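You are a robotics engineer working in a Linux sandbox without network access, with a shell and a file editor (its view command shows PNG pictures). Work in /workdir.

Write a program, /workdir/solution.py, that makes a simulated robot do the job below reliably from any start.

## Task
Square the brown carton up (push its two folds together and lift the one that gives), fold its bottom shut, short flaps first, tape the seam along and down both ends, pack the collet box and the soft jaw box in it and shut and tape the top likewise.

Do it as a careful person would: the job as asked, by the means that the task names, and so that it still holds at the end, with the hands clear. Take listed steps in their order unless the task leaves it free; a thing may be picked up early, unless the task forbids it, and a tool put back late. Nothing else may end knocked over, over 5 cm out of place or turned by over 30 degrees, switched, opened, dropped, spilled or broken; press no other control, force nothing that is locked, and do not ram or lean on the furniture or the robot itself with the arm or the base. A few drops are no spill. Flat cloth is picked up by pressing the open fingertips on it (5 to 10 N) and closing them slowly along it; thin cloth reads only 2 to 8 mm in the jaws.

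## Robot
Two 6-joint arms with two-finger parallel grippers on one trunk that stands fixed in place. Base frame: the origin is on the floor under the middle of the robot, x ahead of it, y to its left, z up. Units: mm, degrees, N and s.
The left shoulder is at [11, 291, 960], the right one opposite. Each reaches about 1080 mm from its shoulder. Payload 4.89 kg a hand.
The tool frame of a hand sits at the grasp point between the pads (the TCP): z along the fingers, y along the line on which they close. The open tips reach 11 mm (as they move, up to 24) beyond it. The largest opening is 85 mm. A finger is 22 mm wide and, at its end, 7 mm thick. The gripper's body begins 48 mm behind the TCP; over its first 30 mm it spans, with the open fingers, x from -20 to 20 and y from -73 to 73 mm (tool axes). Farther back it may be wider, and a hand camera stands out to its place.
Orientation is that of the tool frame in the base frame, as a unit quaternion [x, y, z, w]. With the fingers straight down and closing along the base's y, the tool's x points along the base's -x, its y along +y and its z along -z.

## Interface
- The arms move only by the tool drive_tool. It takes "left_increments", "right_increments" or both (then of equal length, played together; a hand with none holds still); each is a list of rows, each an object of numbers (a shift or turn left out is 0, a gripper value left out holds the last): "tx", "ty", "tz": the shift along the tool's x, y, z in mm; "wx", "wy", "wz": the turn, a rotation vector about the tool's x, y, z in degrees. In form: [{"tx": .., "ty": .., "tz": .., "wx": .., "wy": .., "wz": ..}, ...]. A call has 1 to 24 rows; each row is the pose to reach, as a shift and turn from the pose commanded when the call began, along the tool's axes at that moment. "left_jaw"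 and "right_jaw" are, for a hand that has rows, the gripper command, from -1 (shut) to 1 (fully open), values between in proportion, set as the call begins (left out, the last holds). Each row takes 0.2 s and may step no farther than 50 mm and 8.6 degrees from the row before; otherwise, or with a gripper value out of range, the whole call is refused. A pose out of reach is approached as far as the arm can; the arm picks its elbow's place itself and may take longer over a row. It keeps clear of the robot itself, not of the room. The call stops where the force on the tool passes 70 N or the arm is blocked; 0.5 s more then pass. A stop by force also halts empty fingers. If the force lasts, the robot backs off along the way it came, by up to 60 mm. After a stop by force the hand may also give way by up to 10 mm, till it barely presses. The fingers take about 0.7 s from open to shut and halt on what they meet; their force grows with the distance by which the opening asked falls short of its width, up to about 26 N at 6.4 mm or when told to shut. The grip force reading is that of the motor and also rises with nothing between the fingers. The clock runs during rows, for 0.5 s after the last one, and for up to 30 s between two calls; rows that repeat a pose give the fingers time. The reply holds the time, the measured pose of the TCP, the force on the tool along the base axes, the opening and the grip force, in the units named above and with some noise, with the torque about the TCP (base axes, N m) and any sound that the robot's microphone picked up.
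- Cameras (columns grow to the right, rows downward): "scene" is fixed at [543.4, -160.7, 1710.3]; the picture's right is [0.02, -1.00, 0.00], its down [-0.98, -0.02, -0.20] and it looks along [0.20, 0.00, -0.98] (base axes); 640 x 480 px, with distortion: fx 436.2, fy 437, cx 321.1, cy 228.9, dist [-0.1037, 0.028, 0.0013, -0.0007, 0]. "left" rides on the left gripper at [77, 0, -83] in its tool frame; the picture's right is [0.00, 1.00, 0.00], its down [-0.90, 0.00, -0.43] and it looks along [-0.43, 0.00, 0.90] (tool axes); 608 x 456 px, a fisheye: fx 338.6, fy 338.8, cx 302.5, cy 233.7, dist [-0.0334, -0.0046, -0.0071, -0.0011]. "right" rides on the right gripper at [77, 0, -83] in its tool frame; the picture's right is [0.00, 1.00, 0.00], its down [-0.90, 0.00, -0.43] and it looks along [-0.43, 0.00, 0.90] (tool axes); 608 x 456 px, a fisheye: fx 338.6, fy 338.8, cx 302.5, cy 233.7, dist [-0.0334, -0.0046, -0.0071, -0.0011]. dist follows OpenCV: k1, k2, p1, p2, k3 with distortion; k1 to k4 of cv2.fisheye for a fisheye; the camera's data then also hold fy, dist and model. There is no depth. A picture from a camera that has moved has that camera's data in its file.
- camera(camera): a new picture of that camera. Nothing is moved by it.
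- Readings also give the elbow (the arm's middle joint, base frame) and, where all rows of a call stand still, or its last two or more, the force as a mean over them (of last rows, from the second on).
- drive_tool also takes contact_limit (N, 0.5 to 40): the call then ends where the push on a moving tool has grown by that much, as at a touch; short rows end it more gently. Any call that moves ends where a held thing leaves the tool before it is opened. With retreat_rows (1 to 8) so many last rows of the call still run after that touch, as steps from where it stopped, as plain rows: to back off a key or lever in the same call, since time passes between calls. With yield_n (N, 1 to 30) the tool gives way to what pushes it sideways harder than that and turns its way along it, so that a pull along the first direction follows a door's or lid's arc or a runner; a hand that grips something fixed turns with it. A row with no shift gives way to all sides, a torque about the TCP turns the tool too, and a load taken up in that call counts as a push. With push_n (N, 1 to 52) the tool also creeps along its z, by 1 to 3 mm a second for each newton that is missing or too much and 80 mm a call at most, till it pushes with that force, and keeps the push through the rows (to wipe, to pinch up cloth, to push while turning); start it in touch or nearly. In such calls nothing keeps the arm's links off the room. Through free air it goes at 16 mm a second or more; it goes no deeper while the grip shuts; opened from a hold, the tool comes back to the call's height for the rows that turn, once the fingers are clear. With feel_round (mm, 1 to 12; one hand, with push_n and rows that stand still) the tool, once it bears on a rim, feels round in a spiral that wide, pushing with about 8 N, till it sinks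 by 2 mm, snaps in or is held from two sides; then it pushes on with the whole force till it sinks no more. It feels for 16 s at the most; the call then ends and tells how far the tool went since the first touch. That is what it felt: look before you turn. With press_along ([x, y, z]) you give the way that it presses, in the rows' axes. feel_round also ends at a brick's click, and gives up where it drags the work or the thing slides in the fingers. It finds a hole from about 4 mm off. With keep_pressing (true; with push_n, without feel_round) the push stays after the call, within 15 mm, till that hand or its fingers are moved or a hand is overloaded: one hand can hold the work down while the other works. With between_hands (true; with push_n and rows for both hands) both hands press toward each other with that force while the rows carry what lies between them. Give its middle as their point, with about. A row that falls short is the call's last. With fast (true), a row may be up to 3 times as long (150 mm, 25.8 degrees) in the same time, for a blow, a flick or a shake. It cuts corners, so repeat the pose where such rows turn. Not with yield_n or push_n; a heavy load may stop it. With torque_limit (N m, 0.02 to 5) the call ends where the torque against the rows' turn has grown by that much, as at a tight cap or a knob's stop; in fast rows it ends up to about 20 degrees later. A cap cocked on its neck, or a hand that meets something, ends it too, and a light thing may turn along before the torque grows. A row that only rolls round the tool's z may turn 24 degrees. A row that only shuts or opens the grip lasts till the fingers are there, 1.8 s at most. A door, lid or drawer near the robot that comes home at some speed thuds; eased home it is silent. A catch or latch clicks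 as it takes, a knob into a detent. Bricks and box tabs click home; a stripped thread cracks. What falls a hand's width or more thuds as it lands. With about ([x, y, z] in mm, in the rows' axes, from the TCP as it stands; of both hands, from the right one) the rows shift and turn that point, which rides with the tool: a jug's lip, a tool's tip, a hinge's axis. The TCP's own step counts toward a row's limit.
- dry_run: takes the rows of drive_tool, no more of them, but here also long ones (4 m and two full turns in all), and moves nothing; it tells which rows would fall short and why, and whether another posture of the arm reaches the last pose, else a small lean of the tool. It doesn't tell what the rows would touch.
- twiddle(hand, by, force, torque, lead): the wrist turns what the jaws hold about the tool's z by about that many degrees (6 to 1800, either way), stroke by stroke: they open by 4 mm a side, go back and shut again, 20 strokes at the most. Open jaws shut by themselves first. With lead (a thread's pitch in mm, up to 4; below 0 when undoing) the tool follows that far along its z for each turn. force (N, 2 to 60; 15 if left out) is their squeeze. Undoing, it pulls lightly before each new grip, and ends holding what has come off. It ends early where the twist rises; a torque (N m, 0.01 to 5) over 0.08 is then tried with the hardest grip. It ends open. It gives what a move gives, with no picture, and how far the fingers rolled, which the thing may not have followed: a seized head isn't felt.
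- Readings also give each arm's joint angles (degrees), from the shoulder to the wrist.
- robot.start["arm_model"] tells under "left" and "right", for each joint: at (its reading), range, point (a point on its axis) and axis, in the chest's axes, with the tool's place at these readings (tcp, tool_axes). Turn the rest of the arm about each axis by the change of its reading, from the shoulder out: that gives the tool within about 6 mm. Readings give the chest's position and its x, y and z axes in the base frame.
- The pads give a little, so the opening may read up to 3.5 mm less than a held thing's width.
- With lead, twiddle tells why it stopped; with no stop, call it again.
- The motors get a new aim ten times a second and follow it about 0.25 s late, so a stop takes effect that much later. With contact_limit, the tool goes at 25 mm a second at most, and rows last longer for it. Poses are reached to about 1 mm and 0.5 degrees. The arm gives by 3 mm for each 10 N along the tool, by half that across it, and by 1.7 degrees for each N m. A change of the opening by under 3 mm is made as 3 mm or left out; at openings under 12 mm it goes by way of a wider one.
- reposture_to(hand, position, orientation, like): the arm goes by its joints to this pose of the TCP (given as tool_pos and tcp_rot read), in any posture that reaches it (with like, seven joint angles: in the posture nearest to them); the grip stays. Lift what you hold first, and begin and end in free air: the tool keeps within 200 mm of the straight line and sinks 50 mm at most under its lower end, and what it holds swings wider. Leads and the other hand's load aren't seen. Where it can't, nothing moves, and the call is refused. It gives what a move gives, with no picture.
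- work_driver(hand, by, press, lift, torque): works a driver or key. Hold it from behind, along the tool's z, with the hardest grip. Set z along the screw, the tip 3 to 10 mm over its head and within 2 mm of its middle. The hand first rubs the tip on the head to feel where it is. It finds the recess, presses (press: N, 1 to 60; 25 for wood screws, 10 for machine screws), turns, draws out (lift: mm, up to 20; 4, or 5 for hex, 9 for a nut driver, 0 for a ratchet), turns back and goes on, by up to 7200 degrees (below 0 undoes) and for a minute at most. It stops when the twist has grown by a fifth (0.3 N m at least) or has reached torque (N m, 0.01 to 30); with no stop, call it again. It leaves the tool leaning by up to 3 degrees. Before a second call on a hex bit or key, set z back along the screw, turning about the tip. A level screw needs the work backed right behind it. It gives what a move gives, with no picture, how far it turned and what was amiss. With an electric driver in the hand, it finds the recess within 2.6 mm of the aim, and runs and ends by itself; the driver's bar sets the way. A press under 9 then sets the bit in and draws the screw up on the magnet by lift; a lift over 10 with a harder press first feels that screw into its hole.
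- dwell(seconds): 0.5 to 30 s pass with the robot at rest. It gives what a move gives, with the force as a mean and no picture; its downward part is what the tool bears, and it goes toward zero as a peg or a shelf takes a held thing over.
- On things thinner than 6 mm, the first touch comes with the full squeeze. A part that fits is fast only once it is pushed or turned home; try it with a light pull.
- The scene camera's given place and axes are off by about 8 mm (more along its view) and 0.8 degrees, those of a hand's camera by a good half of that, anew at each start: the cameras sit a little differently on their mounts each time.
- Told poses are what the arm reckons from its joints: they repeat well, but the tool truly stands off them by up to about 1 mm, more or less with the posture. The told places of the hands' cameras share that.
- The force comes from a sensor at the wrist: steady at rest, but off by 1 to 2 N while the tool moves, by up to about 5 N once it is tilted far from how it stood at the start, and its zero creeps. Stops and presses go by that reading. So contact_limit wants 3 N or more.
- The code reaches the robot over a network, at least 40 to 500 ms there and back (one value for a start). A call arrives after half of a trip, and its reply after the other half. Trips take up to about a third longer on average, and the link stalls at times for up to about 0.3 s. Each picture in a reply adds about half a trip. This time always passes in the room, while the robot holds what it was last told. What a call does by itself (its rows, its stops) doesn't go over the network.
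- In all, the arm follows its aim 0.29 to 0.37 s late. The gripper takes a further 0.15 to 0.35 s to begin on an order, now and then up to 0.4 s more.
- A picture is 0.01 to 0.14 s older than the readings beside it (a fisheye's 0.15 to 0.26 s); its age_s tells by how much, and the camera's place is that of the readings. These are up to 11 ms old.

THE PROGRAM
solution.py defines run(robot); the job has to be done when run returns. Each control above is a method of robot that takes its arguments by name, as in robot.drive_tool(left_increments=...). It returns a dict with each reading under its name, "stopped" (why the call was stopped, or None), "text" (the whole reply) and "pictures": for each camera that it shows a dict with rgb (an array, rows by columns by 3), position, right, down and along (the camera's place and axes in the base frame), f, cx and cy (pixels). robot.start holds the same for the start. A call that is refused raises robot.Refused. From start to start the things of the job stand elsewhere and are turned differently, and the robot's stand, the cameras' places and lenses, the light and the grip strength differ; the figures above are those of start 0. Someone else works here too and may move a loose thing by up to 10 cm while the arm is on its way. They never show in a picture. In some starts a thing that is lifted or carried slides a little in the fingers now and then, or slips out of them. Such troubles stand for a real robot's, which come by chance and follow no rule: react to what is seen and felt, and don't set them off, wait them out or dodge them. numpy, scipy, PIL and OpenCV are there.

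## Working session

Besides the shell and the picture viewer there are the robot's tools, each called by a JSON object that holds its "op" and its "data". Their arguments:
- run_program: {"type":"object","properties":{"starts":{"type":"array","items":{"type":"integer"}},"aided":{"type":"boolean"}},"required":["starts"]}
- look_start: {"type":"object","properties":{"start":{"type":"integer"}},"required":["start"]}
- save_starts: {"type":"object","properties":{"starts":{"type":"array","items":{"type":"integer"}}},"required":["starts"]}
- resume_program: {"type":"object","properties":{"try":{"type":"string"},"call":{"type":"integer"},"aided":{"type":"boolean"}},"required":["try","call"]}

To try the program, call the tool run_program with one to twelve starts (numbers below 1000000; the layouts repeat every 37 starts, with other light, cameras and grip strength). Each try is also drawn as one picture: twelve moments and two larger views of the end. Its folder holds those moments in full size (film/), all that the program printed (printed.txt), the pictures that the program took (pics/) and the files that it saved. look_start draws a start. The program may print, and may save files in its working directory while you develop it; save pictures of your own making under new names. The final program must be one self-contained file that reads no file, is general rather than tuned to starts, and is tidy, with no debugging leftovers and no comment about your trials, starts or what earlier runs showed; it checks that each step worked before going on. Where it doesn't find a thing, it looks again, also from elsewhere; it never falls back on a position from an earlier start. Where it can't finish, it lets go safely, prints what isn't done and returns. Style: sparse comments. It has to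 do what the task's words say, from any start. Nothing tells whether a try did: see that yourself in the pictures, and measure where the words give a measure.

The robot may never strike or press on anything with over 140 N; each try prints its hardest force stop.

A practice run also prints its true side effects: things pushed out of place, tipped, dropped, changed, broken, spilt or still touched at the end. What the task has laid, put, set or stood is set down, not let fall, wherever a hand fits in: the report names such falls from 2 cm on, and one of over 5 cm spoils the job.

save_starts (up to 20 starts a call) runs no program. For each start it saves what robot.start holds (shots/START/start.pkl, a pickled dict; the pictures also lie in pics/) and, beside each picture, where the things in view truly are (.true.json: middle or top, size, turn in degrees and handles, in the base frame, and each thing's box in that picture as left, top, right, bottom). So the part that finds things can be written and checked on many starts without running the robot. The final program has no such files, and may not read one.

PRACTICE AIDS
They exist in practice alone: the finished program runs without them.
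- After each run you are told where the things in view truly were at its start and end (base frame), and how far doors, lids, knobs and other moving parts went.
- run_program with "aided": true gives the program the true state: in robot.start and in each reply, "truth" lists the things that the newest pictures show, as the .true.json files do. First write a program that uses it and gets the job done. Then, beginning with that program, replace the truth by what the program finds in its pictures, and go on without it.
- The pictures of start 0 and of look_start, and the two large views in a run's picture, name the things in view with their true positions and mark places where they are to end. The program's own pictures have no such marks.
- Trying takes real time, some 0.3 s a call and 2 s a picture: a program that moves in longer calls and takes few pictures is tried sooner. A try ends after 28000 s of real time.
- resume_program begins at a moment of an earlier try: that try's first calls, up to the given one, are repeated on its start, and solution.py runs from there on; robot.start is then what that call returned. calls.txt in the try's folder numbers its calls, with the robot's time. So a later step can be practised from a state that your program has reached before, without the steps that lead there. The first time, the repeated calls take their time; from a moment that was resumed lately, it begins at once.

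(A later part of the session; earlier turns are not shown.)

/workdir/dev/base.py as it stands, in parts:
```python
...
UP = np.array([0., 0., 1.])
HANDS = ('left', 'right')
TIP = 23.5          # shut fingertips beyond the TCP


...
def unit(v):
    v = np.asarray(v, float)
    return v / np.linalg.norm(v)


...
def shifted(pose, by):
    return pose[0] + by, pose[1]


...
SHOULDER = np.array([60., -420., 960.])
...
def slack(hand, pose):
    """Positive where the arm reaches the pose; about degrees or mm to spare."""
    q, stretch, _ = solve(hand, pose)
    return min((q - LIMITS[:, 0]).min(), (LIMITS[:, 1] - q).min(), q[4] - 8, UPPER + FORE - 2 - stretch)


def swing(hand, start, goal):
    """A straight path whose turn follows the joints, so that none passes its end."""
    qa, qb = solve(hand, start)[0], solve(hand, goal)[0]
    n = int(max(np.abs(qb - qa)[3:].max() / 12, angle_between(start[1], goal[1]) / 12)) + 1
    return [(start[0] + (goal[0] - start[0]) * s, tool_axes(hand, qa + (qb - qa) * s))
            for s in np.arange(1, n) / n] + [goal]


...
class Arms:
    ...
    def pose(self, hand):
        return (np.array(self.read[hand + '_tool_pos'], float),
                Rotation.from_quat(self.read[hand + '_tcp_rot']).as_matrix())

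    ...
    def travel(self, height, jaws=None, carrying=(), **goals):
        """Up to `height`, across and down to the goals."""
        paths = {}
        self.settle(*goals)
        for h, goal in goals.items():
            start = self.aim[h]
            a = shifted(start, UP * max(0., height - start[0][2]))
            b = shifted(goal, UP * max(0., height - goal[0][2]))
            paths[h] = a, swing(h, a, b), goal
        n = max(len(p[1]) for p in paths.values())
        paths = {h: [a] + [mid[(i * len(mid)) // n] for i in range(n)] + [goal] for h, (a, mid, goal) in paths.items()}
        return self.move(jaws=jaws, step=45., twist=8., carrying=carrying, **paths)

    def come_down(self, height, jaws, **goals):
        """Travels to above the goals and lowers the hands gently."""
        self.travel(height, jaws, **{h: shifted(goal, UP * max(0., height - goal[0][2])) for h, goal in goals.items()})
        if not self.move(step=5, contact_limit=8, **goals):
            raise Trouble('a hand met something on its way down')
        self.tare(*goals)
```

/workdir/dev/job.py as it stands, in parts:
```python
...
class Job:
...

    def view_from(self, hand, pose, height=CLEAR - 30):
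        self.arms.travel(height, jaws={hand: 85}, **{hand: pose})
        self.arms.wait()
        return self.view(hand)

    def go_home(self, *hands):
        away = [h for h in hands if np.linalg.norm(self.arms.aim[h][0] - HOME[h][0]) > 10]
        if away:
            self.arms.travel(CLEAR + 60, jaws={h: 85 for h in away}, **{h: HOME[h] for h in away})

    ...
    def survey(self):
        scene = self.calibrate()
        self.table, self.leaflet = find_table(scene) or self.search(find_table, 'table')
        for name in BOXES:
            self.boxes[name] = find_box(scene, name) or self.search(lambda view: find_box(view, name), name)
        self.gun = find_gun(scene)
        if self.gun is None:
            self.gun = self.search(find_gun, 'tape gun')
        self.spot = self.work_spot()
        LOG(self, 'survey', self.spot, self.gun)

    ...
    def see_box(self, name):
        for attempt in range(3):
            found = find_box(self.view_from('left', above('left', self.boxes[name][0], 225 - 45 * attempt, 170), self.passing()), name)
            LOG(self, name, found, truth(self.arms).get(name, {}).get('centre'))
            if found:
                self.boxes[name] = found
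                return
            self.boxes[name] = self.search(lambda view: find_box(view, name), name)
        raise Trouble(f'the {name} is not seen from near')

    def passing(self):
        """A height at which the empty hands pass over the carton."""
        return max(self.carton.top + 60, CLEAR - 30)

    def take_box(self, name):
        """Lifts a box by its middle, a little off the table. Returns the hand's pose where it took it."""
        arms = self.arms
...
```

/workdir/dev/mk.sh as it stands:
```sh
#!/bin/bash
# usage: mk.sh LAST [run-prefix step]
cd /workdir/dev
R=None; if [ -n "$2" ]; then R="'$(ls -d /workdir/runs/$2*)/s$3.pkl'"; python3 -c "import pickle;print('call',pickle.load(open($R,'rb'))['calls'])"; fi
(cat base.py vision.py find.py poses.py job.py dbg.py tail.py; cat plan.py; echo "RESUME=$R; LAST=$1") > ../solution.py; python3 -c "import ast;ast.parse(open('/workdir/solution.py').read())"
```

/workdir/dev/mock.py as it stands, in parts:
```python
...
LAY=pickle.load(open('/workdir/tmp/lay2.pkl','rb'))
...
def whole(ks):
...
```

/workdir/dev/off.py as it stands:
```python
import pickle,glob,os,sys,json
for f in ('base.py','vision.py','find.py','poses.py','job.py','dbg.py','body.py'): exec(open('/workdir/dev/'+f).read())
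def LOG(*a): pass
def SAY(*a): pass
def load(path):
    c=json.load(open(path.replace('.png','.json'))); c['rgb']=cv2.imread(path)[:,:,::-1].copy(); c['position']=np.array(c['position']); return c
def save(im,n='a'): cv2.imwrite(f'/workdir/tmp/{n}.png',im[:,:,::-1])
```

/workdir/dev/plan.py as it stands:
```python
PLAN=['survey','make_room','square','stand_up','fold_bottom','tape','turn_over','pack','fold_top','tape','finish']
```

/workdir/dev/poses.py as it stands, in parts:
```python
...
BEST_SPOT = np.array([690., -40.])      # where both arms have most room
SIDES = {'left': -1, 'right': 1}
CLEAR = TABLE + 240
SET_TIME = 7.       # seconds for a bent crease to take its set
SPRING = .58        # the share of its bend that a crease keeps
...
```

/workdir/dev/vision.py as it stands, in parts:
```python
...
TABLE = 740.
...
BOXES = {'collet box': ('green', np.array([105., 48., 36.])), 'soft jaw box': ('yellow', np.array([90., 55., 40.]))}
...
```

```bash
                if abs(self.carton.corner - 90) < 7:
                    return
        raise Trouble('the carton does not stay square')

    # ------------------------------------------------------------ turning

    def handle(self, yaw, turning):
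        """Takes the carton between the hands, turns its near side up if asked, and sets it on the work spot."""
        arms, start = self.arms, self.carton
        goal = (start.turned() if turning else start)._replace(xy=self.spot, yaw=yaw)
        first, last = (-55., 35.) if turning else (-15., -15.)
        arms.come_down(start.centre[2] + 60, {h: 60 for h in HANDS}, **pinch(start.centre, start.yaw, first, 45))
        arms.move(step=8, **paths([pinch(start.centre, start.yaw, first, gap) for gap in (8, 3, -2, -2)]))
        SAY(self, 'pinched')
        if min(SIDES[h] * arms.force(h) @ start.ways[0] for h in HANDS) < 5:
            arms.move(step=8, **pinch(start.centre, start.yaw, first, 45))
            raise Trouble('the hands do not bear on the carton')
        height = TABLE + 155 if turning else start.centre[2] + 12
        steps = [pinch(np.array([*(start.xy + (goal.xy - start.xy) * s), height]), start.yaw + (yaw - start.yaw) * s,
                       first + (last - first) * s, -2) for s in np.linspace(0, 1, 16 if turning else 6)]
        if arms.move(step=14, twist=6, carrying=HANDS, **paths(steps + [pinch(goal.centre + UP * 8, yaw, last, -2)])):
            SAY(self, 'carried')
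            arms.move(step=4, **pinch(goal.centre - UP, yaw, last, -2))
            arms.move(step=8, **paths([pinch(goal.centre, yaw, last, gap) for gap in (6, 30)]))
        else:
            arms.move(**{h: shifted(arms.aim[h], SIDES[h] * goal.ways[0] * 40) for h in HANDS})
        arms.move(**pinch(goal.centre + UP * 50, yaw, -15, 40))
        self.carton = goal
        self.see_carton(others=[start._replace(xy=goal.xy)] if turning else ())

    def turn_to(self, turns):
        for _ in range(8):
            carton = self.carton
            yaw = TURN_YAW if carton.turns < turns else WORK_YAW
            placed_well = abs(carton.yaw - yaw) < 6 and np.linalg.norm(carton.xy - self.spot) < 25
            if placed_well and carton.turns == turns:
                return
            self.handle(yaw, placed_well)
        raise Trouble('the carton does not stand as it should')

    def stand_up(self):
        self.turn_to(1)

    def turn_over(self):
        self.turn_to(3)

    # ------------------------------------------------------------ the flaps

    def at_short_flaps(self, fold, gap=0.):
        a, lean = self.carton.ways[0], np.interp(fold, (110, 165), (25, 10))
        return {h: on_flap(self.carton.centre + s * a * (LONG + BOARD / 2) + UP * (HIGH - 3.5), s * a, fold,
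                           leaning(s * a, lean), gap=gap) for h, s in SIDES.items()}

    def at_long_flaps(self, fold, gap=0., radius=52., face=1):
        """The right hand at the near flap, the left at the far one."""
        a, v = self.carton.ways
        return {h: on_flap(self.carton.centre - s * v * (WIDE + BOARD / 2) + UP * (HIGH + .5), -s * v, fold,
                           leaning(s * a, 30), radius, gap, face) for h, s in SIDES.items()}

    def bend_flaps(self, at, folds, lead=0, **options):
        """Bends two flaps through the folds, the left hand's ahead by `lead`, and lets the creases take a set."""
        arms = self.arms

        def both(fold, gap=0.):
            return {**at(fold, gap), 'left': at(min(fold + lead, max(folds)), gap)['left']}

        steps = [both(fold) for fold in folds]
        arms.come_down(self.carton.centre[2] + ON_FLAPS + 45, {h: 0 for h in HANDS}, **both(folds[0], 20))
        bent = arms.move(step=8, **paths(steps), **options) and min(np.linalg.norm(arms.force(h)) for h in HANDS) > 2
        SAY(self, f'bent {bent}')
        if bent:
            arms.wait(SET_TIME)
        reached = int(np.argmin([np.linalg.norm(step['right'][0] - arms.aim['right'][0]) for step in steps]))
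        back = [fold for fold in folds[:reached][::-2] if abs(fold) >= .4 * abs(folds[reached])] or folds[:1]
        arms.move(step=15, **paths([at(fold) for fold in back] + [at(back[-1], 25)]))
        return bent

    def expect(self, near=None, short=None, far=None):
        """Looks at the carton, whose flaps should now rest at these folds."""
        before = self.carton
        folds = (near, short, far, short)
        self.carton = before._replace(upper=tuple(old if new is None else new for old, new in zip(before.upper, folds)))
        return self.see_carton(others=[before])

    def tuck(self):
        """The right hand holds both short flaps down while the left creases the far flap over them."""
        arms, centre, (a, v) = self.arms, self.carton.centre, self.carton.ways
        hold = upright(centre - v * 35 + UP * (HIGH + 7), self.carton.yaw - 90)
        corner = centre + v * (WIDE + BOARD / 2) - a * (LONG - 11) + UP * HIGH

        def on_corner(fold):
            way = UP * cosd(fold) - v * sind(fold)
            return corner + way * 60, axes(a * cosd(40) - way * sind(40), -a * sind(40) - way * cosd(40))

        first = self.carton.upper[2]
        arms.come_down(centre[2] + ON_FLAPS + 45, {'left': 50, 'right': 85},
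                       left=backed(on_corner(first), 50), right=backed(hold, 50))
        arms.move(left=on_corner(first), right=hold, step=8)
        arms.grip(4, left=0)
        SAY(self, f"pinched {arms.width('left')}")
        pinched = abs(arms.width('left') - BOARD) < 2
        if pinched:
            arms.move(left=[on_corner(fold) for fold in np.linspace(first, 63, 14)], step=10)
        arms.move(right=backed(hold, 110))
        if pinched:
            arms.wait(SET_TIME)
            arms.move(left=[on_corner(fold) for fold in (55, 45, 35)], step=10)
        arms.grip(left=30)
        arms.move(left=backed(arms.aim['left'], 55), step=15)
        self.expect(short=85, far=33)

    def shut(self, short_fold):
        """Short flaps that cannot be bent far enough to stay flat are tucked under the far flap."""
        for attempt in range(4):
            near, right, far, left = self.carton.upper
            if min(near, far) > 42:
                return
            if min(right, left) < 55:
                self.bend_flaps(self.at_short_flaps, range(0, short_fold + 1, short_fold // 15))
                self.expect(short=SPRING * short_fold)
                if min(self.carton.upper[1::2]) < 55:
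                    continue
            if attempt or SPRING * short_fold < 85:
                self.tuck()
            near, _, far, _ = self.carton.upper
            lead = 60 if far - near > 15 else 0
            first = int(min(near, far - lead) // 10 * 10)
            if self.bend_flaps(self.at_long_flaps, range(first, 91, 10), lead, contact_limit=16):
                self.expect(52, 89, 52)
            else:
                self.see_carton()
        if min(self.carton.upper) < 42:
            raise Trouble('the flaps do not fold')

    def fold_bottom(self):
        self.shut(150)

    def fold_top(self):
        self.shut(120)      # farther would meet the boxes

    # ------------------------------------------------------------ packing

    def splay(self):
        """Bends the long flaps outward to make room for the hand."""
        for _ in range(3):
            if max(self.carton.upper[::2]) < -15:
                return
            self.bend_flaps(lambda fold, gap=0.: self.at_long_flaps(fold, gap, 58., -1), range(0, -51, -10))
            self.expect(near=-25, far=-25)
        raise Trouble('the long flaps do not stay open')

    def put_in(self, name):
        """Sets a box down crosswise in the carton, tilted a little to keep the knuckles off the end."""
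        arms, centre, (a, v) = self.arms, self.carton.centre, self.carton.ways
        side = -1 if sum(taken.sum() for taken in self.packed.values()) >= 0 else 1
        self.go_home('right')
        grip = self.take_box(name)
        size = self.boxes[name][1]
        middle = centre + a * side * 35 + v * 6 + UP * (size[2] / 2 - FLOOR + 5)
        down = placed(middle, turn(v, -12 * side) @ leaning(-v, 0), [8, 0, size[2] / 2 - 3])
        over = shifted(down, UP * (FLOOR + ON_FLAPS + 15))
        if arms.travel(over[0][2], left=over, carrying=['left']):
            if arms.move(left=shifted(down, UP * 10), step=8, contact_limit=8, carrying=['left']):
                self.set_down(down, size[1] + 14)
                SAY(self, f"down {arms.aim['left'][0] - down[0]}")
            elif abs(arms.width('left') - size[1]) < 8:
                SAY(self, f"met {arms.aim['left'][0] - down[0]}")
                if arms.travel(over[0][2], left=backed(grip, 12), carrying=['left']):
                    self.set_down(grip, size[1] + 16)
        arms.move(left=shifted(arms.aim['left'], UP * (over[0][2] - arms.aim['left'][0][2])), step=20)

    def see_inside(self):
        view = self.view_from('left', above('left', self.carton.xy, self.carton.yaw - 90, 260))
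        keep(self.arms, 'inside', view.data)
        stretches = {name: box_inside(view, name, self.carton) for name in BOXES}
        self.packed = {name: stretch for name, stretch in stretches.items() if stretch is not None}
        LOG(self, 'inside', self.packed)

    def pack(self):
        self.splay()
        for _ in range(6):
            self.put_in(next(name for name in BOXES if name not in self.packed))
            self.see_carton()
            self.go_home('right')
            self.see_inside()
            if len(self.packed) == len(BOXES):
                return
        raise Trouble('a box is not in the carton')

    # ------------------------------------------------------------ the tape gun

    def see_gun(self):
        for attempt in range(3):
            found = find_gun(self.view_from('right', above('right', self.gun, 200 + 25 * attempt, 200), self.passing()))
            if found is not None:
                self.gun = found
                LOG(self, 'gun', found, truth(self.arms).get('red tape gun', {}).get('centre'), truth(self.arms).get('red tape gun', {}).get('yaw'))
                return
            self.gun = self.search(find_gun, 'tape gun')
        raise Trouble('the tape gun is not seen from near')

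    def holds_gun(self):
        return abs(self.arms.width('right') - HANDLE) < 6

    def grip_handle(self, grip):
        arms = self.arms
        arms.travel(TABLE + 130, jaws={'right': 70}, right=shifted(grip, UP * 50))
        if arms.move(right=grip, step=10, contact_limit=6):
            arms.grip(5, right=0)
            if self.holds_gun():
                return True
        self.leave_handle()
        return False

    def leave_handle(self):
        self.arms.grip(right=70)
        self.arms.move(right=shifted(backed(self.arms.aim['right'], 25), UP * 50))

    def slide_gun(self, goal):
        """Slides the gun on the table by the end of its handle, which the hand reaches from farther off."""
        end = compose(lying_gun(*self.gun), END_GRIP)
        skew = next((s for s in range(0, 41, 4) if slack('right', (end[0], level(-s) @ end[1])) > 8), 40)
        if self.grip_handle((end[0], level(-skew) @ end[1])):
            self.arms.move(right=compose(lying_gun(*goal), END_GRIP), step=12, twist=3)
            self.leave_handle()
            self.gun = np.array(goal, float)

    def within_reach(self, grip, spare, spread):
        """The pose of the gun, near its home, where the hand reaches this grip."""
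        def cost(change):
            pose = self.gun_home + change
            lacks = spare - slack('right', compose(lying_gun(*pose), grip)), 70 - inside(self.table, pose)
            return np.linalg.norm(change / spread) + np.maximum(lacks, 0).sum()
        return self.gun_home + min((np.array([x, y, spin], float) for x in range(-160, 1, 10) for y in (-30, 0, 30)
                                    for spin in range(-40, 1, 4)), key=cost)

    def gun_path(self, lying):
        """From just off the table to upright beside the carton."""
        a = heading(WORK_YAW)
        lifted = shifted(lying, UP * 60)
        ready = compose(gun_upright(np.array([*self.spot, TABLE + 150]) + a * 220, -a, READY_ANGLE), TAPING_GRIP)
        return [lifted] + swing('right', lifted, ready)

    def see_grip(self):
        """Measures how the gun sits in the hand, from its red hub."""
        view, hand = self.view('right'), self.arms.pose('right')

        def hub(p):
            return blocks(disc(compose(hand, inverse(handle_grip(*p[:3]))), HUB + [0, p[3], 0], HUB_RADIUS, .1))
        p, agree, against = max((fit([view], hub, [GRIP_ALONG, GRIP_LEAN + droop, 1, 2], [10, 10, .7, 4], 'red', None, spacing=8.)
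                                 for droop in (2, 12)), key=lambda f: f[1])
        LOG(self, 'grip', p, agree, against, {k: truth(self.arms).get('red tape gun', {}).get(k) for k in ('yaw', 'tilt')})
        if agree > 12:
            self.gun_grip = handle_grip(*p[:3])
        return agree > 12 and abs(p[0] - GRIP_ALONG) < 20 and abs(p[1] - GRIP_LEAN) < 16

    def take_gun(self):
        for _ in range(6):
            self.see_gun()
            if self.gun_home is None:
                self.gun_home = self.gun
            grip = compose(lying_gun(*self.gun), TAPING_GRIP)
            if slack('right', grip) < 10:
                self.slide_gun(self.within_reach(TAPING_GRIP, 25, [50, 50, 30]))
            elif self.grip_handle(grip):
                self.gun_grip = TAPING_GRIP
                if self.arms.move(right=self.gun_path(grip), step=35, twist=8, carrying=['right']):
                    self.arms.wait()
                    if self.see_grip():
                        return
                self.lay_gun_down()
        raise Trouble('the tape gun could not be taken')

    def lay_gun_down(self):
        arms = self.arms
        lying = compose(lying_gun(*self.gun), self.gun_grip)
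        path = self.gun_path(lying)[::-1] + [shifted(lying, UP * 40)]
        if self.holds_gun() and arms.move(right=path, step=35, twist=8, carrying=['right']):
            arms.move(right=shifted(lying, -UP * 6), step=5, contact_limit=5)
            SAY(self, f"laid {arms.aim['right'][0] - lying[0]}")
        self.leave_handle()

    def tape(self):
        for _ in range(3):
            self.take_gun()
            try:
                self.see_carton(('left',))
                Taping(self).run()
            finally:
                self.lay_gun_down()
                views = self.expect(90, 90, 90)
            for view in views: keep(self.arms, 'taped', view.data)
            if all([tape_shows(view, self.carton) for view in views]):
                return
        raise Trouble('the tape does not cover the seam and both ends')

    def return_gun(self):
        for _ in range(4):
            self.see_gun()
            goal = self.within_reach(END_GRIP, 8, [30, 30, 24])
            if np.linalg.norm(self.gun[:2] - goal[:2]) < 15 and abs(wrap(self.gun[2] - goal[2])) < 5:
                return
            self.slide_gun(goal)
        raise Trouble('the tape gun is not back in its place')

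    # ------------------------------------------------------------ the whole

    def withdraw(self):
        """Lets go of what rests on the table and takes both hands out of the way."""
        arms = self.arms
        arms.settle(*HANDS)
        for h in HANDS:
            arms.move(**{h: backed(arms.aim[h], 30)}, step=10)
        self.go_home(*HANDS)

    def attempt(self, step):
        for tries_left in (2, 1, 0):
            try:
                return step()
            except (Trouble, self.arms.robot.Refused) as trouble:
                LOG(self, 'TROUBLE', trouble)
                if not tries_left:
                    raise
                self.withdraw()
                if self.carton and self.carton.corner > 8:
                    self.see_carton()

    def finish(self):
        self.return_gun()
        self.go_home(*HANDS)
E
python3 - <<'E'
s=open('/workdir/dev/poses.py').read()
s=s.replace("SET_TIME = 7.       # seconds for a bent crease to take its set\n","SET_TIME = 7.       # seconds for a bent crease to take its set\nSPRING = .58        # the share of its bend that a crease keeps\n")
s=s.replace("HANDLE, GRIP_ALONG, GRIP_LEAN = 22., -43., 25.","HANDLE, GRIP_ALONG, GRIP_LEAN, READY_ANGLE = 22., -43., 25., 128.")
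open('/workdir/dev/poses.py','w').write(s)
E
cat > dbg.py <<'E'

# ---- dev only
np.set_printoptions(precision=1,suppress=True,linewidth=200)
NCALL=[0]; _print=print
def log(*a):
    with open('log.txt','a') as f: _print(*a,file=f)
def DEBUG(arms,reply):
    if reply['stopped'] and 'as much as was asked' not in reply['stopped']: log('  STOP t',reply['clock'],reply['stopped'][:70])
    for k in reply:
        if (' hand' in k and not k.startswith('stopped')) or ('heard' in k and reply[k].replace('rip','').strip(', ')): log('  MSG t',reply['clock'],k[:60],str(reply[k])[:170])
def truth(b): return {t['name'].replace('brown carton ','').replace('brown ',''):t for t in b.read.get('truth',[])}
def angles(b):
    T=truth(b); c=T.get('carton',{})
    if not T: return ''
    return ' '.join(f"{''.join(w[0] for w in k.split())}={t['now']:.0f}" for k,t in sorted(T.items()) if 'now' in t and abs(t['now'])>1.5 and abs(t['now']-90)>1.5 and k not in ('back wall','right wall'))+f" c={c.get('centre')} y={c.get('yaw')} t={c.get('tilt')}".replace('.0','')
def keep(b,tag,pic):
    import pickle
    pickle.dump({'pic':pic,'truth':b.read.get('truth'),'poses':{h:b.pose(h) for h in HANDS},'w':{h:b.width(h) for h in HANDS}},open(f'k{NCALL[0]:03d}_{tag}.pkl','wb')); NCALL[0]+=1
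def LOG(job,tag,*a):
    extra=''
    if tag in('carton',) and truth(job.arms):
        T=truth(job.arms); w=[T.get(k,{}).get('centre') for k in ('left wall','right wall')]
        extra=f"| true {(np.array(w[0])+w[1])[:2]/2 if None not in w else ''} {angles(job.arms)}"
    log(tag,f"t{job.arms.read['clock']:.0f} n{job.arms.robot.n}" if job else '',*[np.round(x,2) if isinstance(x,float) else x for x in a],extra)
    if tag=='TROUBLE': _print(tag,job.arms.read['clock'],*a)
def SAY(job,tag):
    b=job.arms; M=level(job.carton.yaw).T
    log(' ',tag,f"t{b.read['clock']:.0f}",'L',M@b.force('left'),'R',M@b.force('right'),angles(b))
E
cat > tail.py <<'E'
class Counted:
    def __init__(s,r,n): s.r=r; s.n=n; s.start=r.start; s.Refused=r.Refused
    def __getattr__(s,k):
        f=getattr(s.r,k)
        def g(**kw):
            s.n+=1; return f(**kw)
        return g
def run(robot):
    import pickle,traceback
    robot=Counted(robot,0); job=Job(robot); first=0
    if RESUME:
        st=pickle.load(open(RESUME,'rb')); first=st.pop('step'); robot.n=st.pop('calls'); job.arms.aim=st.pop('aim'); job.__dict__.update(st)
        job.carton=job.carton and Carton(*job.carton)
    def mark(i):
        st={k:v for k,v in job.__dict__.items() if k!='arms'}; st.update(step=i,calls=robot.n,aim=job.arms.aim,carton=job.carton and tuple(job.carton))
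        pickle.dump(st,open(f's{i}.pkl','wb')); log('==',i,(PLAN+['end'])[i],'call',robot.n)
    for i,step in list(enumerate(PLAN))[first:LAST]:
        mark(i)
        try: job.attempt(getattr(job,step))
        except Exception as e:
            log(traceback.format_exc()); print('GAVE UP in',step,repr(e)); break
    else: mark(i+1); print('all done')
E
cat > mock.py <<'E'
exec(open('/workdir/dev/off.py').read())
def keep(*a): pass
def DEBUG(*a): pass
def tape_shows(*a): return True
LAY=pickle.load(open('/workdir/tmp/lay2.pkl','rb'))
class Any(float):
    def __lt__(s,o): return False
    def __gt__(s,o): return True
class Fake:
    Refused=KeyError
    def __init__(s):
        s.P={h:HOME[h] for h in HANDS}; s.log=[]; s.tag=''; s.w={'left':85,'right':85}; s.start=s.rd(); s.calls=0; s.t=0; s.job=None
    def rd(s):
        d={'stopped':None,'clock':0,'pictures':{k:None for k in ('scene',)+HANDS}}
        for h in HANDS:
            d[h+'_tool_pos']=s.P[h][0]; d[h+'_tcp_rot']=Rotation.from_matrix(s.P[h][1]).as_quat(); d[h+'_force']=[0,0,0]; d[h+'_width']=s.w[h]
        return d
    def dwell(s,seconds): s.t+=seconds; s.calls+=1; return s.rd()
    def camera(s,camera): s.calls+=1; return s.rd()
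    def drive_tool(s,**k):
        P0=dict(s.P); n=max(len(k.get(h+'_increments',[])) for h in HANDS); s.calls+=1; s.t+=.2*n+.8
        import inspect
        fs=[f.function for f in inspect.stack(0)[1:][::-1]]
        tag='/'.join(f for f in fs if f in Job.__dict__ or f in Taping.__dict__ and f not in('move','run'))
        for h in HANDS:
            if h+'_jaw' in k: s.w[h]=max((k[h+'_jaw']+1)*42.5,22 if h=='right' else 3.5 if 'tuck' in fs else 50)
        stop=None
        if 'contact_limit' in k and ('bear_on_end' in fs or 'slide_flat' in fs): n=max(n-2,1); stop='as much as was asked'
        for i in range(n):
            for h in HANDS:
                if h+'_increments' in k:
                    r=k[h+'_increments'][i]
                    s.P[h]=compose(P0[h],(np.array([r['tx'],r['ty'],r['tz']]),Rotation.from_rotvec([r['wx'],r['wy'],r['wz']],degrees=True).as_matrix()))
            s.log.append((tag,dict(s.P),s.job.holding))
        return dict(s.rd(),stopped=stop)
Arms.force=lambda s,h: SIDES[h]*heading(-55)*20
Taping.roller=lambda s,_r=Taping.roller: (lambda r: np.array([np.sign(r[0])*115,r[1],r[2]]) if 100<abs(r[0])<120 else r)(_r(s))
class MJ(Job):
    holding=False
    def view(s,c): return None
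    def see_carton(s,hands=HANDS,others=()): s.end_views(hands,max(g.top for g in [s.carton,*others])+45); return []
    def see_gun(s): s.view_from('right', above('right', s.gun, 200, 200), s.passing())
    def see_box(s,name): s.view_from('left', above('left', s.boxes[name][0], 225, 170), s.passing())
    def see_grip(s): s.gun_grip=TAPING_GRIP; s.holding=True; return True
    def leave_handle(s): s.holding=False; Job.leave_handle(s)
    def see_flat(s): s.view_from('right', above('right', s.carton.xy, 225, 230))
    def see_inside(s):
        s.view_from('left', above('left', s.carton.xy, s.carton.yaw - 90, 260)); s.packed[list(BOXES)[len(s.packed)]]=np.array([-60,-10])
    def calibrate(s):
        for hand, yaws in (('left', (135, 225, 315)), ('right', (225, 135, 45))):
            for yaw in yaws: s.view_from(hand, above(hand, s.carton.xy, yaw, 190))
            s.go_home(hand)
LEAF={}
for k in LAY:
    for f in glob.glob(f'/workdir/shots/{k}/pics/*.true.json'):
        for t in json.load(open(f))['things']:
            if 'leaflet' in t['name']: LEAF[k]=(np.array(t['centre']),t['yaw'])
def make(k):
    l=LAY[k]; r=Fake(); j=MJ(r); r.job=j; j.k=k
    j.table,j.leaflet,j.gun,j.spot=l['table'],l['leaflet'],l['gun'].copy(),l['spot']
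    c,yaw=l['lay']['brown carton']; j.carton=Carton(np.array(c[:2])+heading(yaw)[:2]*WIDE,yaw)
    j.boxes={n:(np.array([*l['lay'][n][0][:2],l['lay'][n][1]]),BOXES[n][1]) for n in BOXES}
    j.spot=j.work_spot()
    return r,j
def leafdist(k,B):
    c,yaw=LEAF[k]; q=(B[:,:3]-[c[0],c[1],TABLE])@level(yaw)
    y=np.abs(q[:,1]); z=q[:,2]; A=np.array([96.5,0]); D=np.array([-96.5,265]); P=np.column_stack([y,z])
    t=np.clip((P-A)@D/(D@D),0,1); d=np.linalg.norm(P-A-t[:,None]*D,axis=1)*np.sign((P-A)@np.array([265,96.5]))
    e=np.abs(q[:,0])-210
    return np.where(e>0,np.hypot(np.maximum(d,0),e),d)-B[:,3], 160-q[:,1]-B[:,3]
def report(r,j,out):
    for tag,P,held in r.log:
        B={h:balls(h,P[h]) for h in HANDS}; d=out.setdefault(tag,{})
        def m(k,x,i=None):
            if x<d.get(k,(999,))[0]: d[k]=(round(x),j.k,i)
        m('sL',slack('left',P['left'])); m('sR',slack('right',P['right'])); g=gap(B['left'],B['right']); m('gap',g[0],tuple(map(int,g[1])))
        A=np.vstack([B['left'],B['right']])
        if held:
            G=gun_balls(compose(P['right'],inverse(TAPING_GRIP))); g=gap(G,B['left']); m('gun',g[0],tuple(map(int,g[1]))); A=np.vstack([A,G])
        z=A[:,2]-A[:,3]-TABLE; z[[37,75]]=999; m('z',z.min(),int(z.argmin()))
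        if j.k in LEAF:
            l,w=leafdist(j.k,A); m('leaf',l.min(),int(l.argmin())); m('wall',w.min(),int(w.argmin()))
LIM=dict(sL=6,sR=6,gap=45,gun=25,z=15,leaf=25,wall=30)
def show(out):
    for t,d in out.items():
        bad={k:x for k,x in d.items() if x[0]<LIM[k]}
        if bad: print(t,bad)
def whole(ks):
    out={}
    for k in ks:
        r,j=make(k)
        try:
            j.calibrate(); j.make_room(); j.square(); j.stand_up()
            j.fold_bottom(); j.tape(); j.turn_over(); j.pack(); j.fold_top(); j.tape(); j.finish()
        except Trouble as e: print(k,'TROUBLE',e)
        report(r,j,out)
    print(r.calls,round(r.t)); show(out)
E
cat > ../tmp/m.py <<'E'
exec(open('/workdir/dev/mock.py').read())
whole(eval(sys.argv[1]))
E
time python3 ../tmp/m.py "(21,3,36)"
```

```text
358 874
calibrate/view_from {'sL': (3, 3, None)}
calibrate/go_home {'sL': (-14, 36, None), 'sR': (-13, 36, None)}
square/lift_fold {'z': (2, 21, 33)}
fold_bottom/shut/bend_flaps {'gap': (4, 21, (34, 34))}
tape/take_gun/see_gun/view_from {'sR': (-12, 3, None)}
tape/up_right_end {'gap': (33, 21, (31, 35))}
tape/along_seam {'gap': (13, 21, (34, 35)), 'gun': (22, 21, (3, 34))}
tape/down_left_end/bear_on_end {'gap': (27, 36, (11, 28))}
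tape/down_left_end {'gap': (23, 36, (11, 28))}
tape/lay_gun_down {'z': (-13, 21, 80)}
tape/expect/see_carton/end_views {'sR': (-16, 3, None)}
pack/splay/bend_flaps {'gap': (31, 36, (36, 36))}
pack/splay/expect/see_carton/end_views {'gap': (39, 36, (36, 36))}
fold_top/shut/bend_flaps {'gap': (4, 21, (34, 34))}
fold_top/shut/tuck {'gap': (36, 36, (37, 35))}
finish/go_home {'sR': (-21, 3, None)}
real	0m19.494s
user	0m19.381s
sys	0m0.108s
```

```bash
cd /workdir/dev; python3 - <<'E'
s=open('base.py').read()
s=s.replace('''def swing(hand''','''def raised(hand, pose, height):
    """The pose taken up to a height, and drawn toward the shoulder if it is out of reach there."""
    p = pose[0] + UP * max(0., height - pose[0][2])
    toward = unit((SHOULDER * [1, SIDES[hand], 1] - p) * [1, 1, 0])
    options = [(p + toward * back, pose[1]) for back in range(0, int(p[2] - pose[0][2]) + 1, 10)]
    return next((option for option in options if slack(hand, option) > 5), options[0])


def swing(hand''')
s=s.replace('''            start = self.aim[h]
            a = shifted(start, UP * max(0., height - start[0][2]))
            b = shifted(goal, UP * max(0., height - goal[0][2]))
''','''            a, b = raised(h, self.aim[h], height), raised(h, goal, height)
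''')
s=s.replace("**{h: shifted(goal, UP * max(0., height - goal[0][2])) for h, goal in goals.items()}","**{h: raised(h, goal, height) for h, goal in goals.items()}")
s=s.replace("HANDS = ('left', 'right')\n","HANDS = ('left', 'right')\nSIDES = {'left': -1, 'right': 1}\n")
s=s.replace("SHOULDER * [1, SIDES[hand], 1]","SHOULDER * [1, SIDES[hand], 1]")
open('base.py','w').write(s)
s=open('poses.py').read()
s=s.replace("SIDES = {'left': -1, 'right': 1}\n","")
open('poses.py','w').write(s)
s=open('job.py').read()
s=s.replace("self.arms.travel(CLEAR + 60, jaws={h: 85 for h in away}","self.arms.travel(self.passing(), jaws={h: 85 for h in away}")
s=s.replace('''    def view_from(self, hand, pose, height=CLEAR - 30):
        self.arms.travel(height, jaws''','''    def passing(self):
        """A height at which the empty hands pass over the carton."""
        return max(self.carton.top + 45 if self.carton else 0, TABLE + 210)

    def view_from(self, hand, pose):
        self.arms.travel(self.passing(), jaws''')
s=s.replace('''    def passing(self):
        """A height at which the empty hands pass over the carton."""
        return max(self.carton.top + 60, CLEAR - 30)

''','')
s=s.replace(", self.passing()), name)","), name)").replace("200), self.passing()))","200)))")
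open('job.py','w').write(s)
s=open('poses.py').read()
s=s.replace("CLEAR = TABLE + 240\n","")
open('poses.py','w').write(s)
s=open('mock.py').read()
s=s.replace(", s.passing())",")")
open('mock.py','w').write(s)
E
grep -n CLEAR *.py | grep -v '^e\|job_old\|^x\|^t'; time python3 ../tmp/m.py "range(0,37,2)"
```

```text
Traceback (most recent call last):
  File "/workdir/dev/../tmp/m.py", line 2, in <module>
    whole(eval(sys.argv[1]))
    ~~~~~^^^^^^^^^^^^^^^^^^^
  File "<string>", line 91, in whole
  File "<string>", line 59, in make
KeyError: 6

real	0m11.694s
user	0m11.738s
sys	0m0.080s
```

```bash
cd /workdir/dev; python3 -c "
import pickle;print(sorted(pickle.load(open('/workdir/tmp/lay2.pkl','rb'))))"; time python3 ../tmp/m.py "sorted(LAY)"
```

```text
[0, 1, 2, 3, 4, 5, 7, 8, 9, 10, 11, 13, 14, 15, 16, 17, 18, 19, 20, 21, 22, 23, 24, 25, 26, 27, 28, 29, 30, 31, 32, 33, 34, 35, 36]Traceback (most recent call last):
  File "/workdir/dev/../tmp/m.py", line 2, in <module>
    whole(eval(sys.argv[1]))
    ~~~~~^^^^^^^^^^^^^^^^^^^
  File "<string>", line 91, in whole
  File "<string>", line 61, in make
KeyError: 'brown carton'

real	0m36.811s
user	0m36.854s
sys	0m0.120s
```

```bash
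cd /workdir/dev; cat > ../tmp/m2.py <<'E'
exec(open('/workdir/dev/mock.py').read())
ks=[k for k in LAY if all(n in LAY[k]['lay'] for n in ['brown carton',*BOXES])]; print(len(ks))
whole(ks)
E
time python3 ../tmp/m2.py
```

```text
34
358 872
calibrate/view_from {'sL': (5, 24, None)}
calibrate/go_home {'sL': (5, 27, None)}
square/lift_fold {'z': (2, 0, 33)}
stand_up/turn_to/handle {'leaf': (23, 23, 28)}
fold_bottom/shut/bend_flaps {'gap': (4, 0, (34, 34))}
tape/take_gun/see_gun/view_from {'sR': (5, 15, None)}
tape/up_right_end {'gap': (33, 0, (31, 35))}
tape/along_seam {'gap': (13, 0, (34, 35)), 'gun': (22, 0, (3, 34))}
tape/down_left_end/bear_on_end {'gap': (27, 36, (11, 28))}
tape/down_left_end {'gap': (23, 36, (11, 28))}
tape/lay_gun_down {'z': (-13, 36, 82)}
tape/expect/see_carton/end_views {'sR': (5, 13, None)}
turn_over/turn_to/handle {'leaf': (3, 23, 28)}
pack/splay/bend_flaps {'gap': (31, 36, (36, 36))}
pack/splay/expect/see_carton/end_views {'gap': (39, 36, (36, 36))}
fold_top/shut/bend_flaps {'gap': (4, 0, (34, 34))}
fold_top/shut/tuck {'gap': (36, 36, (37, 35))}
finish/return_gun/see_gun/view_from {'sR': (3, 31, None)}
finish/go_home {'sR': (5, 15, None)}
real	2m37.789s
user	2m37.647s
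sys	0m0.280s
```

```bash
cd /workdir/dev; ./mk.sh 11
```

```text
(no output)
```

{"op": "run_program", "data": {"starts": [100,103,110,60], "aided": true}}

```text
start 100: the program ran to its end; ended at 1072 s after 427 calls; force stops 0; side effects: spares carton back top is still touched; picture: runs/043_start100/film.png
truly, at the start (base frame, mm): brown carton middle [718.0, -202.0, 742.0], turned -45.0 degrees; collet box middle [470.0, -45.0, 758.0], turned 3.0 degrees; brown carton inside top [686.0, -233.0, 813.0], turned -45.0 degrees; soft jaw box middle [636.0, 85.0, 760.0], turned 75.0 degrees; brown carton left bottom flap middle [638.0, -239.0, 748.0], turned to 0.0 degrees (shut 90.0, open 0.0); brown carton front bottom flap middle [657.0, -263.0, 742.0], turned to 0.0 degrees (shut 90.0, open 0.0); brown carton back bottom flap middle [756.0, -362.0, 751.0], turned to 0.0 degrees (shut 90.0, open 0.0); brown carton left top flap middle [755.0, -122.0, 748.0], turned to 0.0 degrees (shut 90.0, open 0.0); brown carton left wall middle [696.0, -180.0, 748.0], turned to 2.0 degrees (shut 90.0, open 0.0)
truly, at the end (base frame, mm): brown carton middle [663.0, -65.0, 792.0], turned -45.0 degrees; collet box middle [589.0, -84.0, 765.0], turned 45.0 degrees; soft jaw box middle [645.0, -141.0, 767.0], turned 45.0 degrees; brown carton back top flap middle [555.0, -179.0, 876.0], turned to -23.2 degrees (shut 90.0, open 0.0); brown carton front top flap middle [649.0, -79.0, 872.0], turned to 34.7 degrees (shut 90.0, open 0.0); brown carton back wall middle [565.0, -169.0, 792.0], turned to 92.0 degrees (shut 90.0, open 0.0); brown carton left top flap middle [568.0, -69.0, 841.0], turned to 87.6 degrees (shut 90.0, open 0.0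); brown carton right top flap middle [660.0, -165.0, 844.0], turned to 82.2 degrees (shut 90.0, open 0.0); brown carton left wall middle [542.0, -45.0, 792.0], turned to 88.0 degrees (shut 90.0, open 0.0); brown carton back bottom flap middle [590.0, -144.0, 742.0], turned to 90.0 degrees (shut 90.0, open 0.0); brown carton right wall middle [686.0, -190.0, 792.0], turned to 88.0 degrees (shut 90.0, open 0.0); brown carton front bottom flap middle [638.0, -90.0, 742.0], turned to 90.0 degrees (shut 90.0, open 0.0); brown carton left bottom flap middle [568.0, -69.0, 745.0], turned to 89.7 degrees (shut 90.0, open 0.0); leaflet middle [1003.0, -15.0, 873.0], turned -45.0 degrees
truly, parts that move: brown carton left bottom flap turns from 90 (shut) to 0 (open) degrees: 0 at the start, 0 to 147.4 on the way, 89.7 at the end; brown carton front bottom flap turns from 90 (shut) to 0 (open) degrees: 0 at the start, 0 to 90.3 on the way, 90 at the end; brown carton back bottom flap turns from 90 (shut) to 0 (open) degrees: 0 at the start, 0 to 90.3 on the way, 90 at the end; brown carton left top flap turns from 90 (shut) to 0 (open) degrees: 0 at the start, 0 to 116 on the way, 87.6 at the end; brown carton left wall turns from 90 (shut) to 0 (open) degrees: 2 at the start, 2 to 135 on the way, 88 at the end; brown carton front top flap turns from 90 (shut) to 0 (open) degrees: 0 at the start, -47.6 to 62.7 on the way, 34.7 at the end; brown carton back wall turns from 90 (shut) to 0 (open) degrees: 178 at the start, 45 to 178 on the way, 92 at the end; brown carton back top flap turns from 90 (shut) to 0 (open) degrees: 0 at the start, -43.8 to 1.1 on the way, -23.2 at the end
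TROUBLE 932.6 a hand met something on its way down
TROUBLE 1002.0 a hand met something on its way down
TROUBLE 1071.8 a hand met something on its way down
GAVE UP in fold_top Trouble('a hand met something on its way down')

start 103: the program ran to its end; ended at 1336 s after 499 calls; force stops 0; side effects: none; picture: runs/043_start103/film.png
truly, at the start (base frame, mm): brown carton middle [709.0, -82.0, 742.0], turned -26.0 degrees; collet box middle [575.0, 49.0, 758.0], turned 111.0 degrees; brown carton inside top [689.0, -122.0, 813.0], turned -26.0 degrees; soft jaw box middle [568.0, 212.0, 760.0], turned -10.0 degrees; brown carton left top flap middle [718.0, 5.0, 748.0], turned to 0.0 degrees (shut 90.0, open 0.0); brown carton back bottom flap middle [797.0, -221.0, 751.0], turned to 0.0 degrees (shut 90.0, open 0.0); brown carton front top flap middle [747.0, -4.0, 742.0], turned to 0.0 degrees (shut 90.0, open 0.0); brown carton front bottom flap middle [671.0, -159.0, 742.0], turned to 0.0 degrees (shut 90.0, open 0.0); brown carton left bottom flap middle [646.0, -143.0, 748.0], turned to 0.0 degrees (shut 90.0, open 0.0); brown carton left wall middle [682.0, -69.0, 748.0], turned to 2.0 degrees (shut 90.0, open 0.0); brown carton back wall middle [835.0, -143.0, 751.0], turned to 178.0 degrees (shut 90.0, open 0.0); brown carton back top flap middle [873.0, -66.0, 751.0], turned to 0.0 degrees (shut 90.0, open 0.0); leaflet middle [1081.0, 126.0, 873.0], turned -48.0 degrees
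truly, at the end (base frame, mm): brown carton middle [755.0, 18.0, 792.0], turned -46.0 degrees
truly, parts that move: brown carton left top flap turns from 90 (shut) to 0 (open) degrees: 0 at the start, 0 to 115 on the way, 89.8 at the end; brown carton back bottom flap turns from 90 (shut) to 0 (open) degrees: 0 at the start, 0 to 90.4 on the way, 90 at the end; brown carton front top flap turns from 90 (shut) to 0 (open) degrees: 0 at the start, -41.6 to 90.2 on the way, 90.1 at the end; brown carton front bottom flap turns from 90 (shut) to 0 (open) degrees: 0 at the start, 0 to 90.3 on the way, 90 at the end; brown carton left bottom flap turns from 90 (shut) to 0 (open) degrees: 0 at the start, 0 to 141.3 on the way, 89.7 at the end; brown carton left wall turns from 90 (shut) to 0 (open) degrees: 2 at the start, 2 to 135 on the way, 88.8 at the end; brown carton back wall turns from 90 (shut) to 0 (open) degrees: 178 at the start, 45 to 178 on the way, 91.2 at the end; brown carton back top flap turns from 90 (shut) to 0 (open) degrees: 0 at the start, -49.8 to 90.2 on the way, 90 at the end
TROUBLE 1153.5 the tape gun could not be taken
all done

start 110: the program ran to its end; ended at 1109 s after 457 calls; force stops 0; side effects: none; picture: runs/043_start110/film.png
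truly, at the start (base frame, mm): brown carton middle [755.0, -54.0, 742.0], turned -24.0 degrees; collet box middle [604.0, 108.0, 758.0], turned 41.0 degrees; brown carton inside top [737.0, -94.0, 813.0], turned -24.0 degrees; soft jaw box middle [715.0, 205.0, 760.0], turned -174.0 degrees; brown carton left bottom flap middle [694.0, -117.0, 748.0], turned to 0.0 degrees (shut 90.0, open 0.0); brown carton front bottom flap middle [720.0, -132.0, 742.0], turned to 0.0 degrees (shut 90.0, open 0.0); brown carton left wall middle [728.0, -41.0, 748.0], turned to 2.0 degrees (shut 90.0, open 0.0); brown carton left top flap middle [762.0, 34.0, 748.0], turned to 0.0 degrees (shut 90.0, open 0.0); brown carton back bottom flap middle [848.0, -190.0, 751.0], turned to 0.0 degrees (shut 90.0, open 0.0); brown carton front top flap middle [791.0, 25.0, 742.0], turned to 0.0 degrees (shut 90.0, open 0.0)
truly, at the end (base frame, mm): brown carton middle [714.0, 125.0, 792.0], turned -45.0 degrees
truly, parts that move: brown carton left bottom flap turns from 90 (shut) to 0 (open) degrees: 0 at the start, 0 to 156.7 on the way, 89.7 at the end; brown carton front bottom flap turns from 90 (shut) to 0 (open) degrees: 0 at the start, 0 to 90.4 on the way, 90 at the end; brown carton left wall turns from 90 (shut) to 0 (open) degrees: 2 at the start, 2 to 135 on the way, 88.9 at the end; brown carton left top flap turns from 90 (shut) to 0 (open) degrees: 0 at the start, 0 to 117.2 on the way, 89.9 at the end; brown carton back bottom flap turns from 90 (shut) to 0 (open) degrees: 0 at the start, 0 to 90.3 on the way, 90 at the end; brown carton front top flap turns from 90 (shut) to 0 (open) degrees: 0 at the start, -40.4 to 90.3 on the way, 90.2 at the end; brown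 carton back wall turns from 90 (shut) to 0 (open) degrees: 178 at the start, 45 to 178 on the way, 91.1 at the end; brown carton back top flap turns from 90 (shut) to 0 (open) degrees: 0 at the start, -49 to 90.3 on the way, 90.1 at the end
all done

start 60: the program ran to its end; ended at 230 s after 107 calls; force stops 0; side effects: none; picture: runs/043_start60/film.png
truly, at the start (base frame, mm): brown carton middle [691.0, -64.0, 742.0], turned -49.0 degrees; collet box middle [563.0, 67.0, 758.0], turned 111.0 degrees; brown carton inside top [658.0, -93.0, 813.0], turned -49.0 degrees; soft jaw box middle [600.0, 187.0, 760.0], turned 109.0 degrees; brown carton back bottom flap middle [719.0, -226.0, 751.0], turned to 0.0 degrees (shut 90.0, open 0.0); brown carton back wall middle [784.0, -169.0, 751.0], turned to 178.0 degrees (shut 90.0, open 0.0); brown carton left wall middle [672.0, -41.0, 748.0], turned to 2.0 degrees (shut 90.0, open 0.0); brown carton left top flap middle [734.0, 13.0, 748.0], turned to 0.0 degrees (shut 90.0, open 0.0); brown carton front bottom flap middle [627.0, -120.0, 742.0], turned to 0.0 degrees (shut 90.0, open 0.0); brown carton left bottom flap middle [610.0, -95.0, 748.0], turned to 0.0 degrees (shut 90.0, open 0.0); brown carton front top flap middle [756.0, -7.0, 742.0], turned to 0.0 degrees (shut 90.0, open 0.0); leaflet middle [898.0, 135.0, 873.0], turned -42.0 degrees; brown carton back top flap middle [849.0, -112.0, 751.0], turned to 0.0 degrees (shut 90.0, open 0.0)
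truly, at the end (base frame, mm): brown carton middle [673.0, -86.0, 742.0], turned -72.0 degrees; collet box middle [414.0, 217.0, 758.0], turned -135.0 degrees; soft jaw box middle [600.0, 187.0, 760.0], turned 109.0 degrees; brown carton right wall middle [704.0, -183.0, 814.0], turned to 90.5 degrees (shut 90.0, open 0.0); brown carton left wall middle [642.0, 11.0, 814.0], turned to 90.5 degrees (shut 90.0, open 0.0); brown carton right bottom flap middle [625.0, -208.0, 814.0], turned to -0.0 degrees (shut 90.0, open 0.0); brown carton left bottom flap middle [563.0, -14.0, 814.0], turned to 0.0 degrees (shut 90.0, open 0.0); brown carton right top flap middle [782.0, -157.0, 814.0], turned to -0.0 degrees (shut 90.0, open 0.0); brown carton left top flap middle [720.0, 37.0, 814.0], turned to 0.0 degrees (shut 90.0, open 0.0); brown carton back wall middle [673.0, -85.0, 885.0], turned to 89.5 degrees (shut 90.0, open 0.0); brown carton back bottom flap middle [590.0, -111.0, 885.0], turned to 0.0 degrees (shut 90.0, open 0.0); brown carton back top flap middle [755.0, -59.0, 885.0], turned to 0.0 degrees (shut 90.0, open 0.0); brown carton front bottom flap middle [591.0, -113.0, 742.0], turned to 0.1 degrees (shut 90.0, open 0.0); brown carton front top flap middle [755.0, -60.0, 742.0], turned to 0.0 degrees (shut 90.0, open 0.0); leaflet middle [898.0, 135.0, 873.0], turned -42.0 degrees; red tape gun middle [1104.0, -236.0, 769.0], turned 47.0 degrees
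truly, parts that move: brown carton back bottom flap turns from 90 (shut) to 0 (open) degrees: 0 at the start, 0 to 0 on the way, 0 at the end; brown carton back wall turns from 90 (shut) to 0 (open) degrees: 178 at the start, 45 to 178 on the way, 89.5 at the end; brown carton left wall turns from 90 (shut) to 0 (open) degrees: 2 at the start, 2 to 135 on the way, 90.5 at the end; brown carton left top flap turns from 90 (shut) to 0 (open) degrees: 0 at the start, 0 to 0 on the way, 0 at the end; brown carton front bottom flap turns from 90 (shut) to 0 (open) degrees: 0 at the start, 0 to 0.1 on the way, 0.1 at the end; brown carton left bottom flap turns from 90 (shut) to 0 (open) degrees: 0 at the start, 0 to 0 on the way, 0 at the end; brown carton front top flap turns from 90 (shut) to 0 (open) degrees: 0 at the start, 0 to 0 on the way, 0 at the end; brown carton back top flap turns from 90 (shut) to 0 (open) degrees: 0 at the start, 0 to 0 on the way, 0 at the end
TROUBLE 179.6 a move was stopped
TROUBLE 204.5 a move was stopped
TROUBLE 229.6 a move was stopped
GAVE UP in stand_up Trouble('a move was stopped')
```

```bash
cd /workdir; ls -d runs/* | tail -4
```

```text
runs/043_start100
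runs/043_start103
runs/043_start110
runs/043_start60
```

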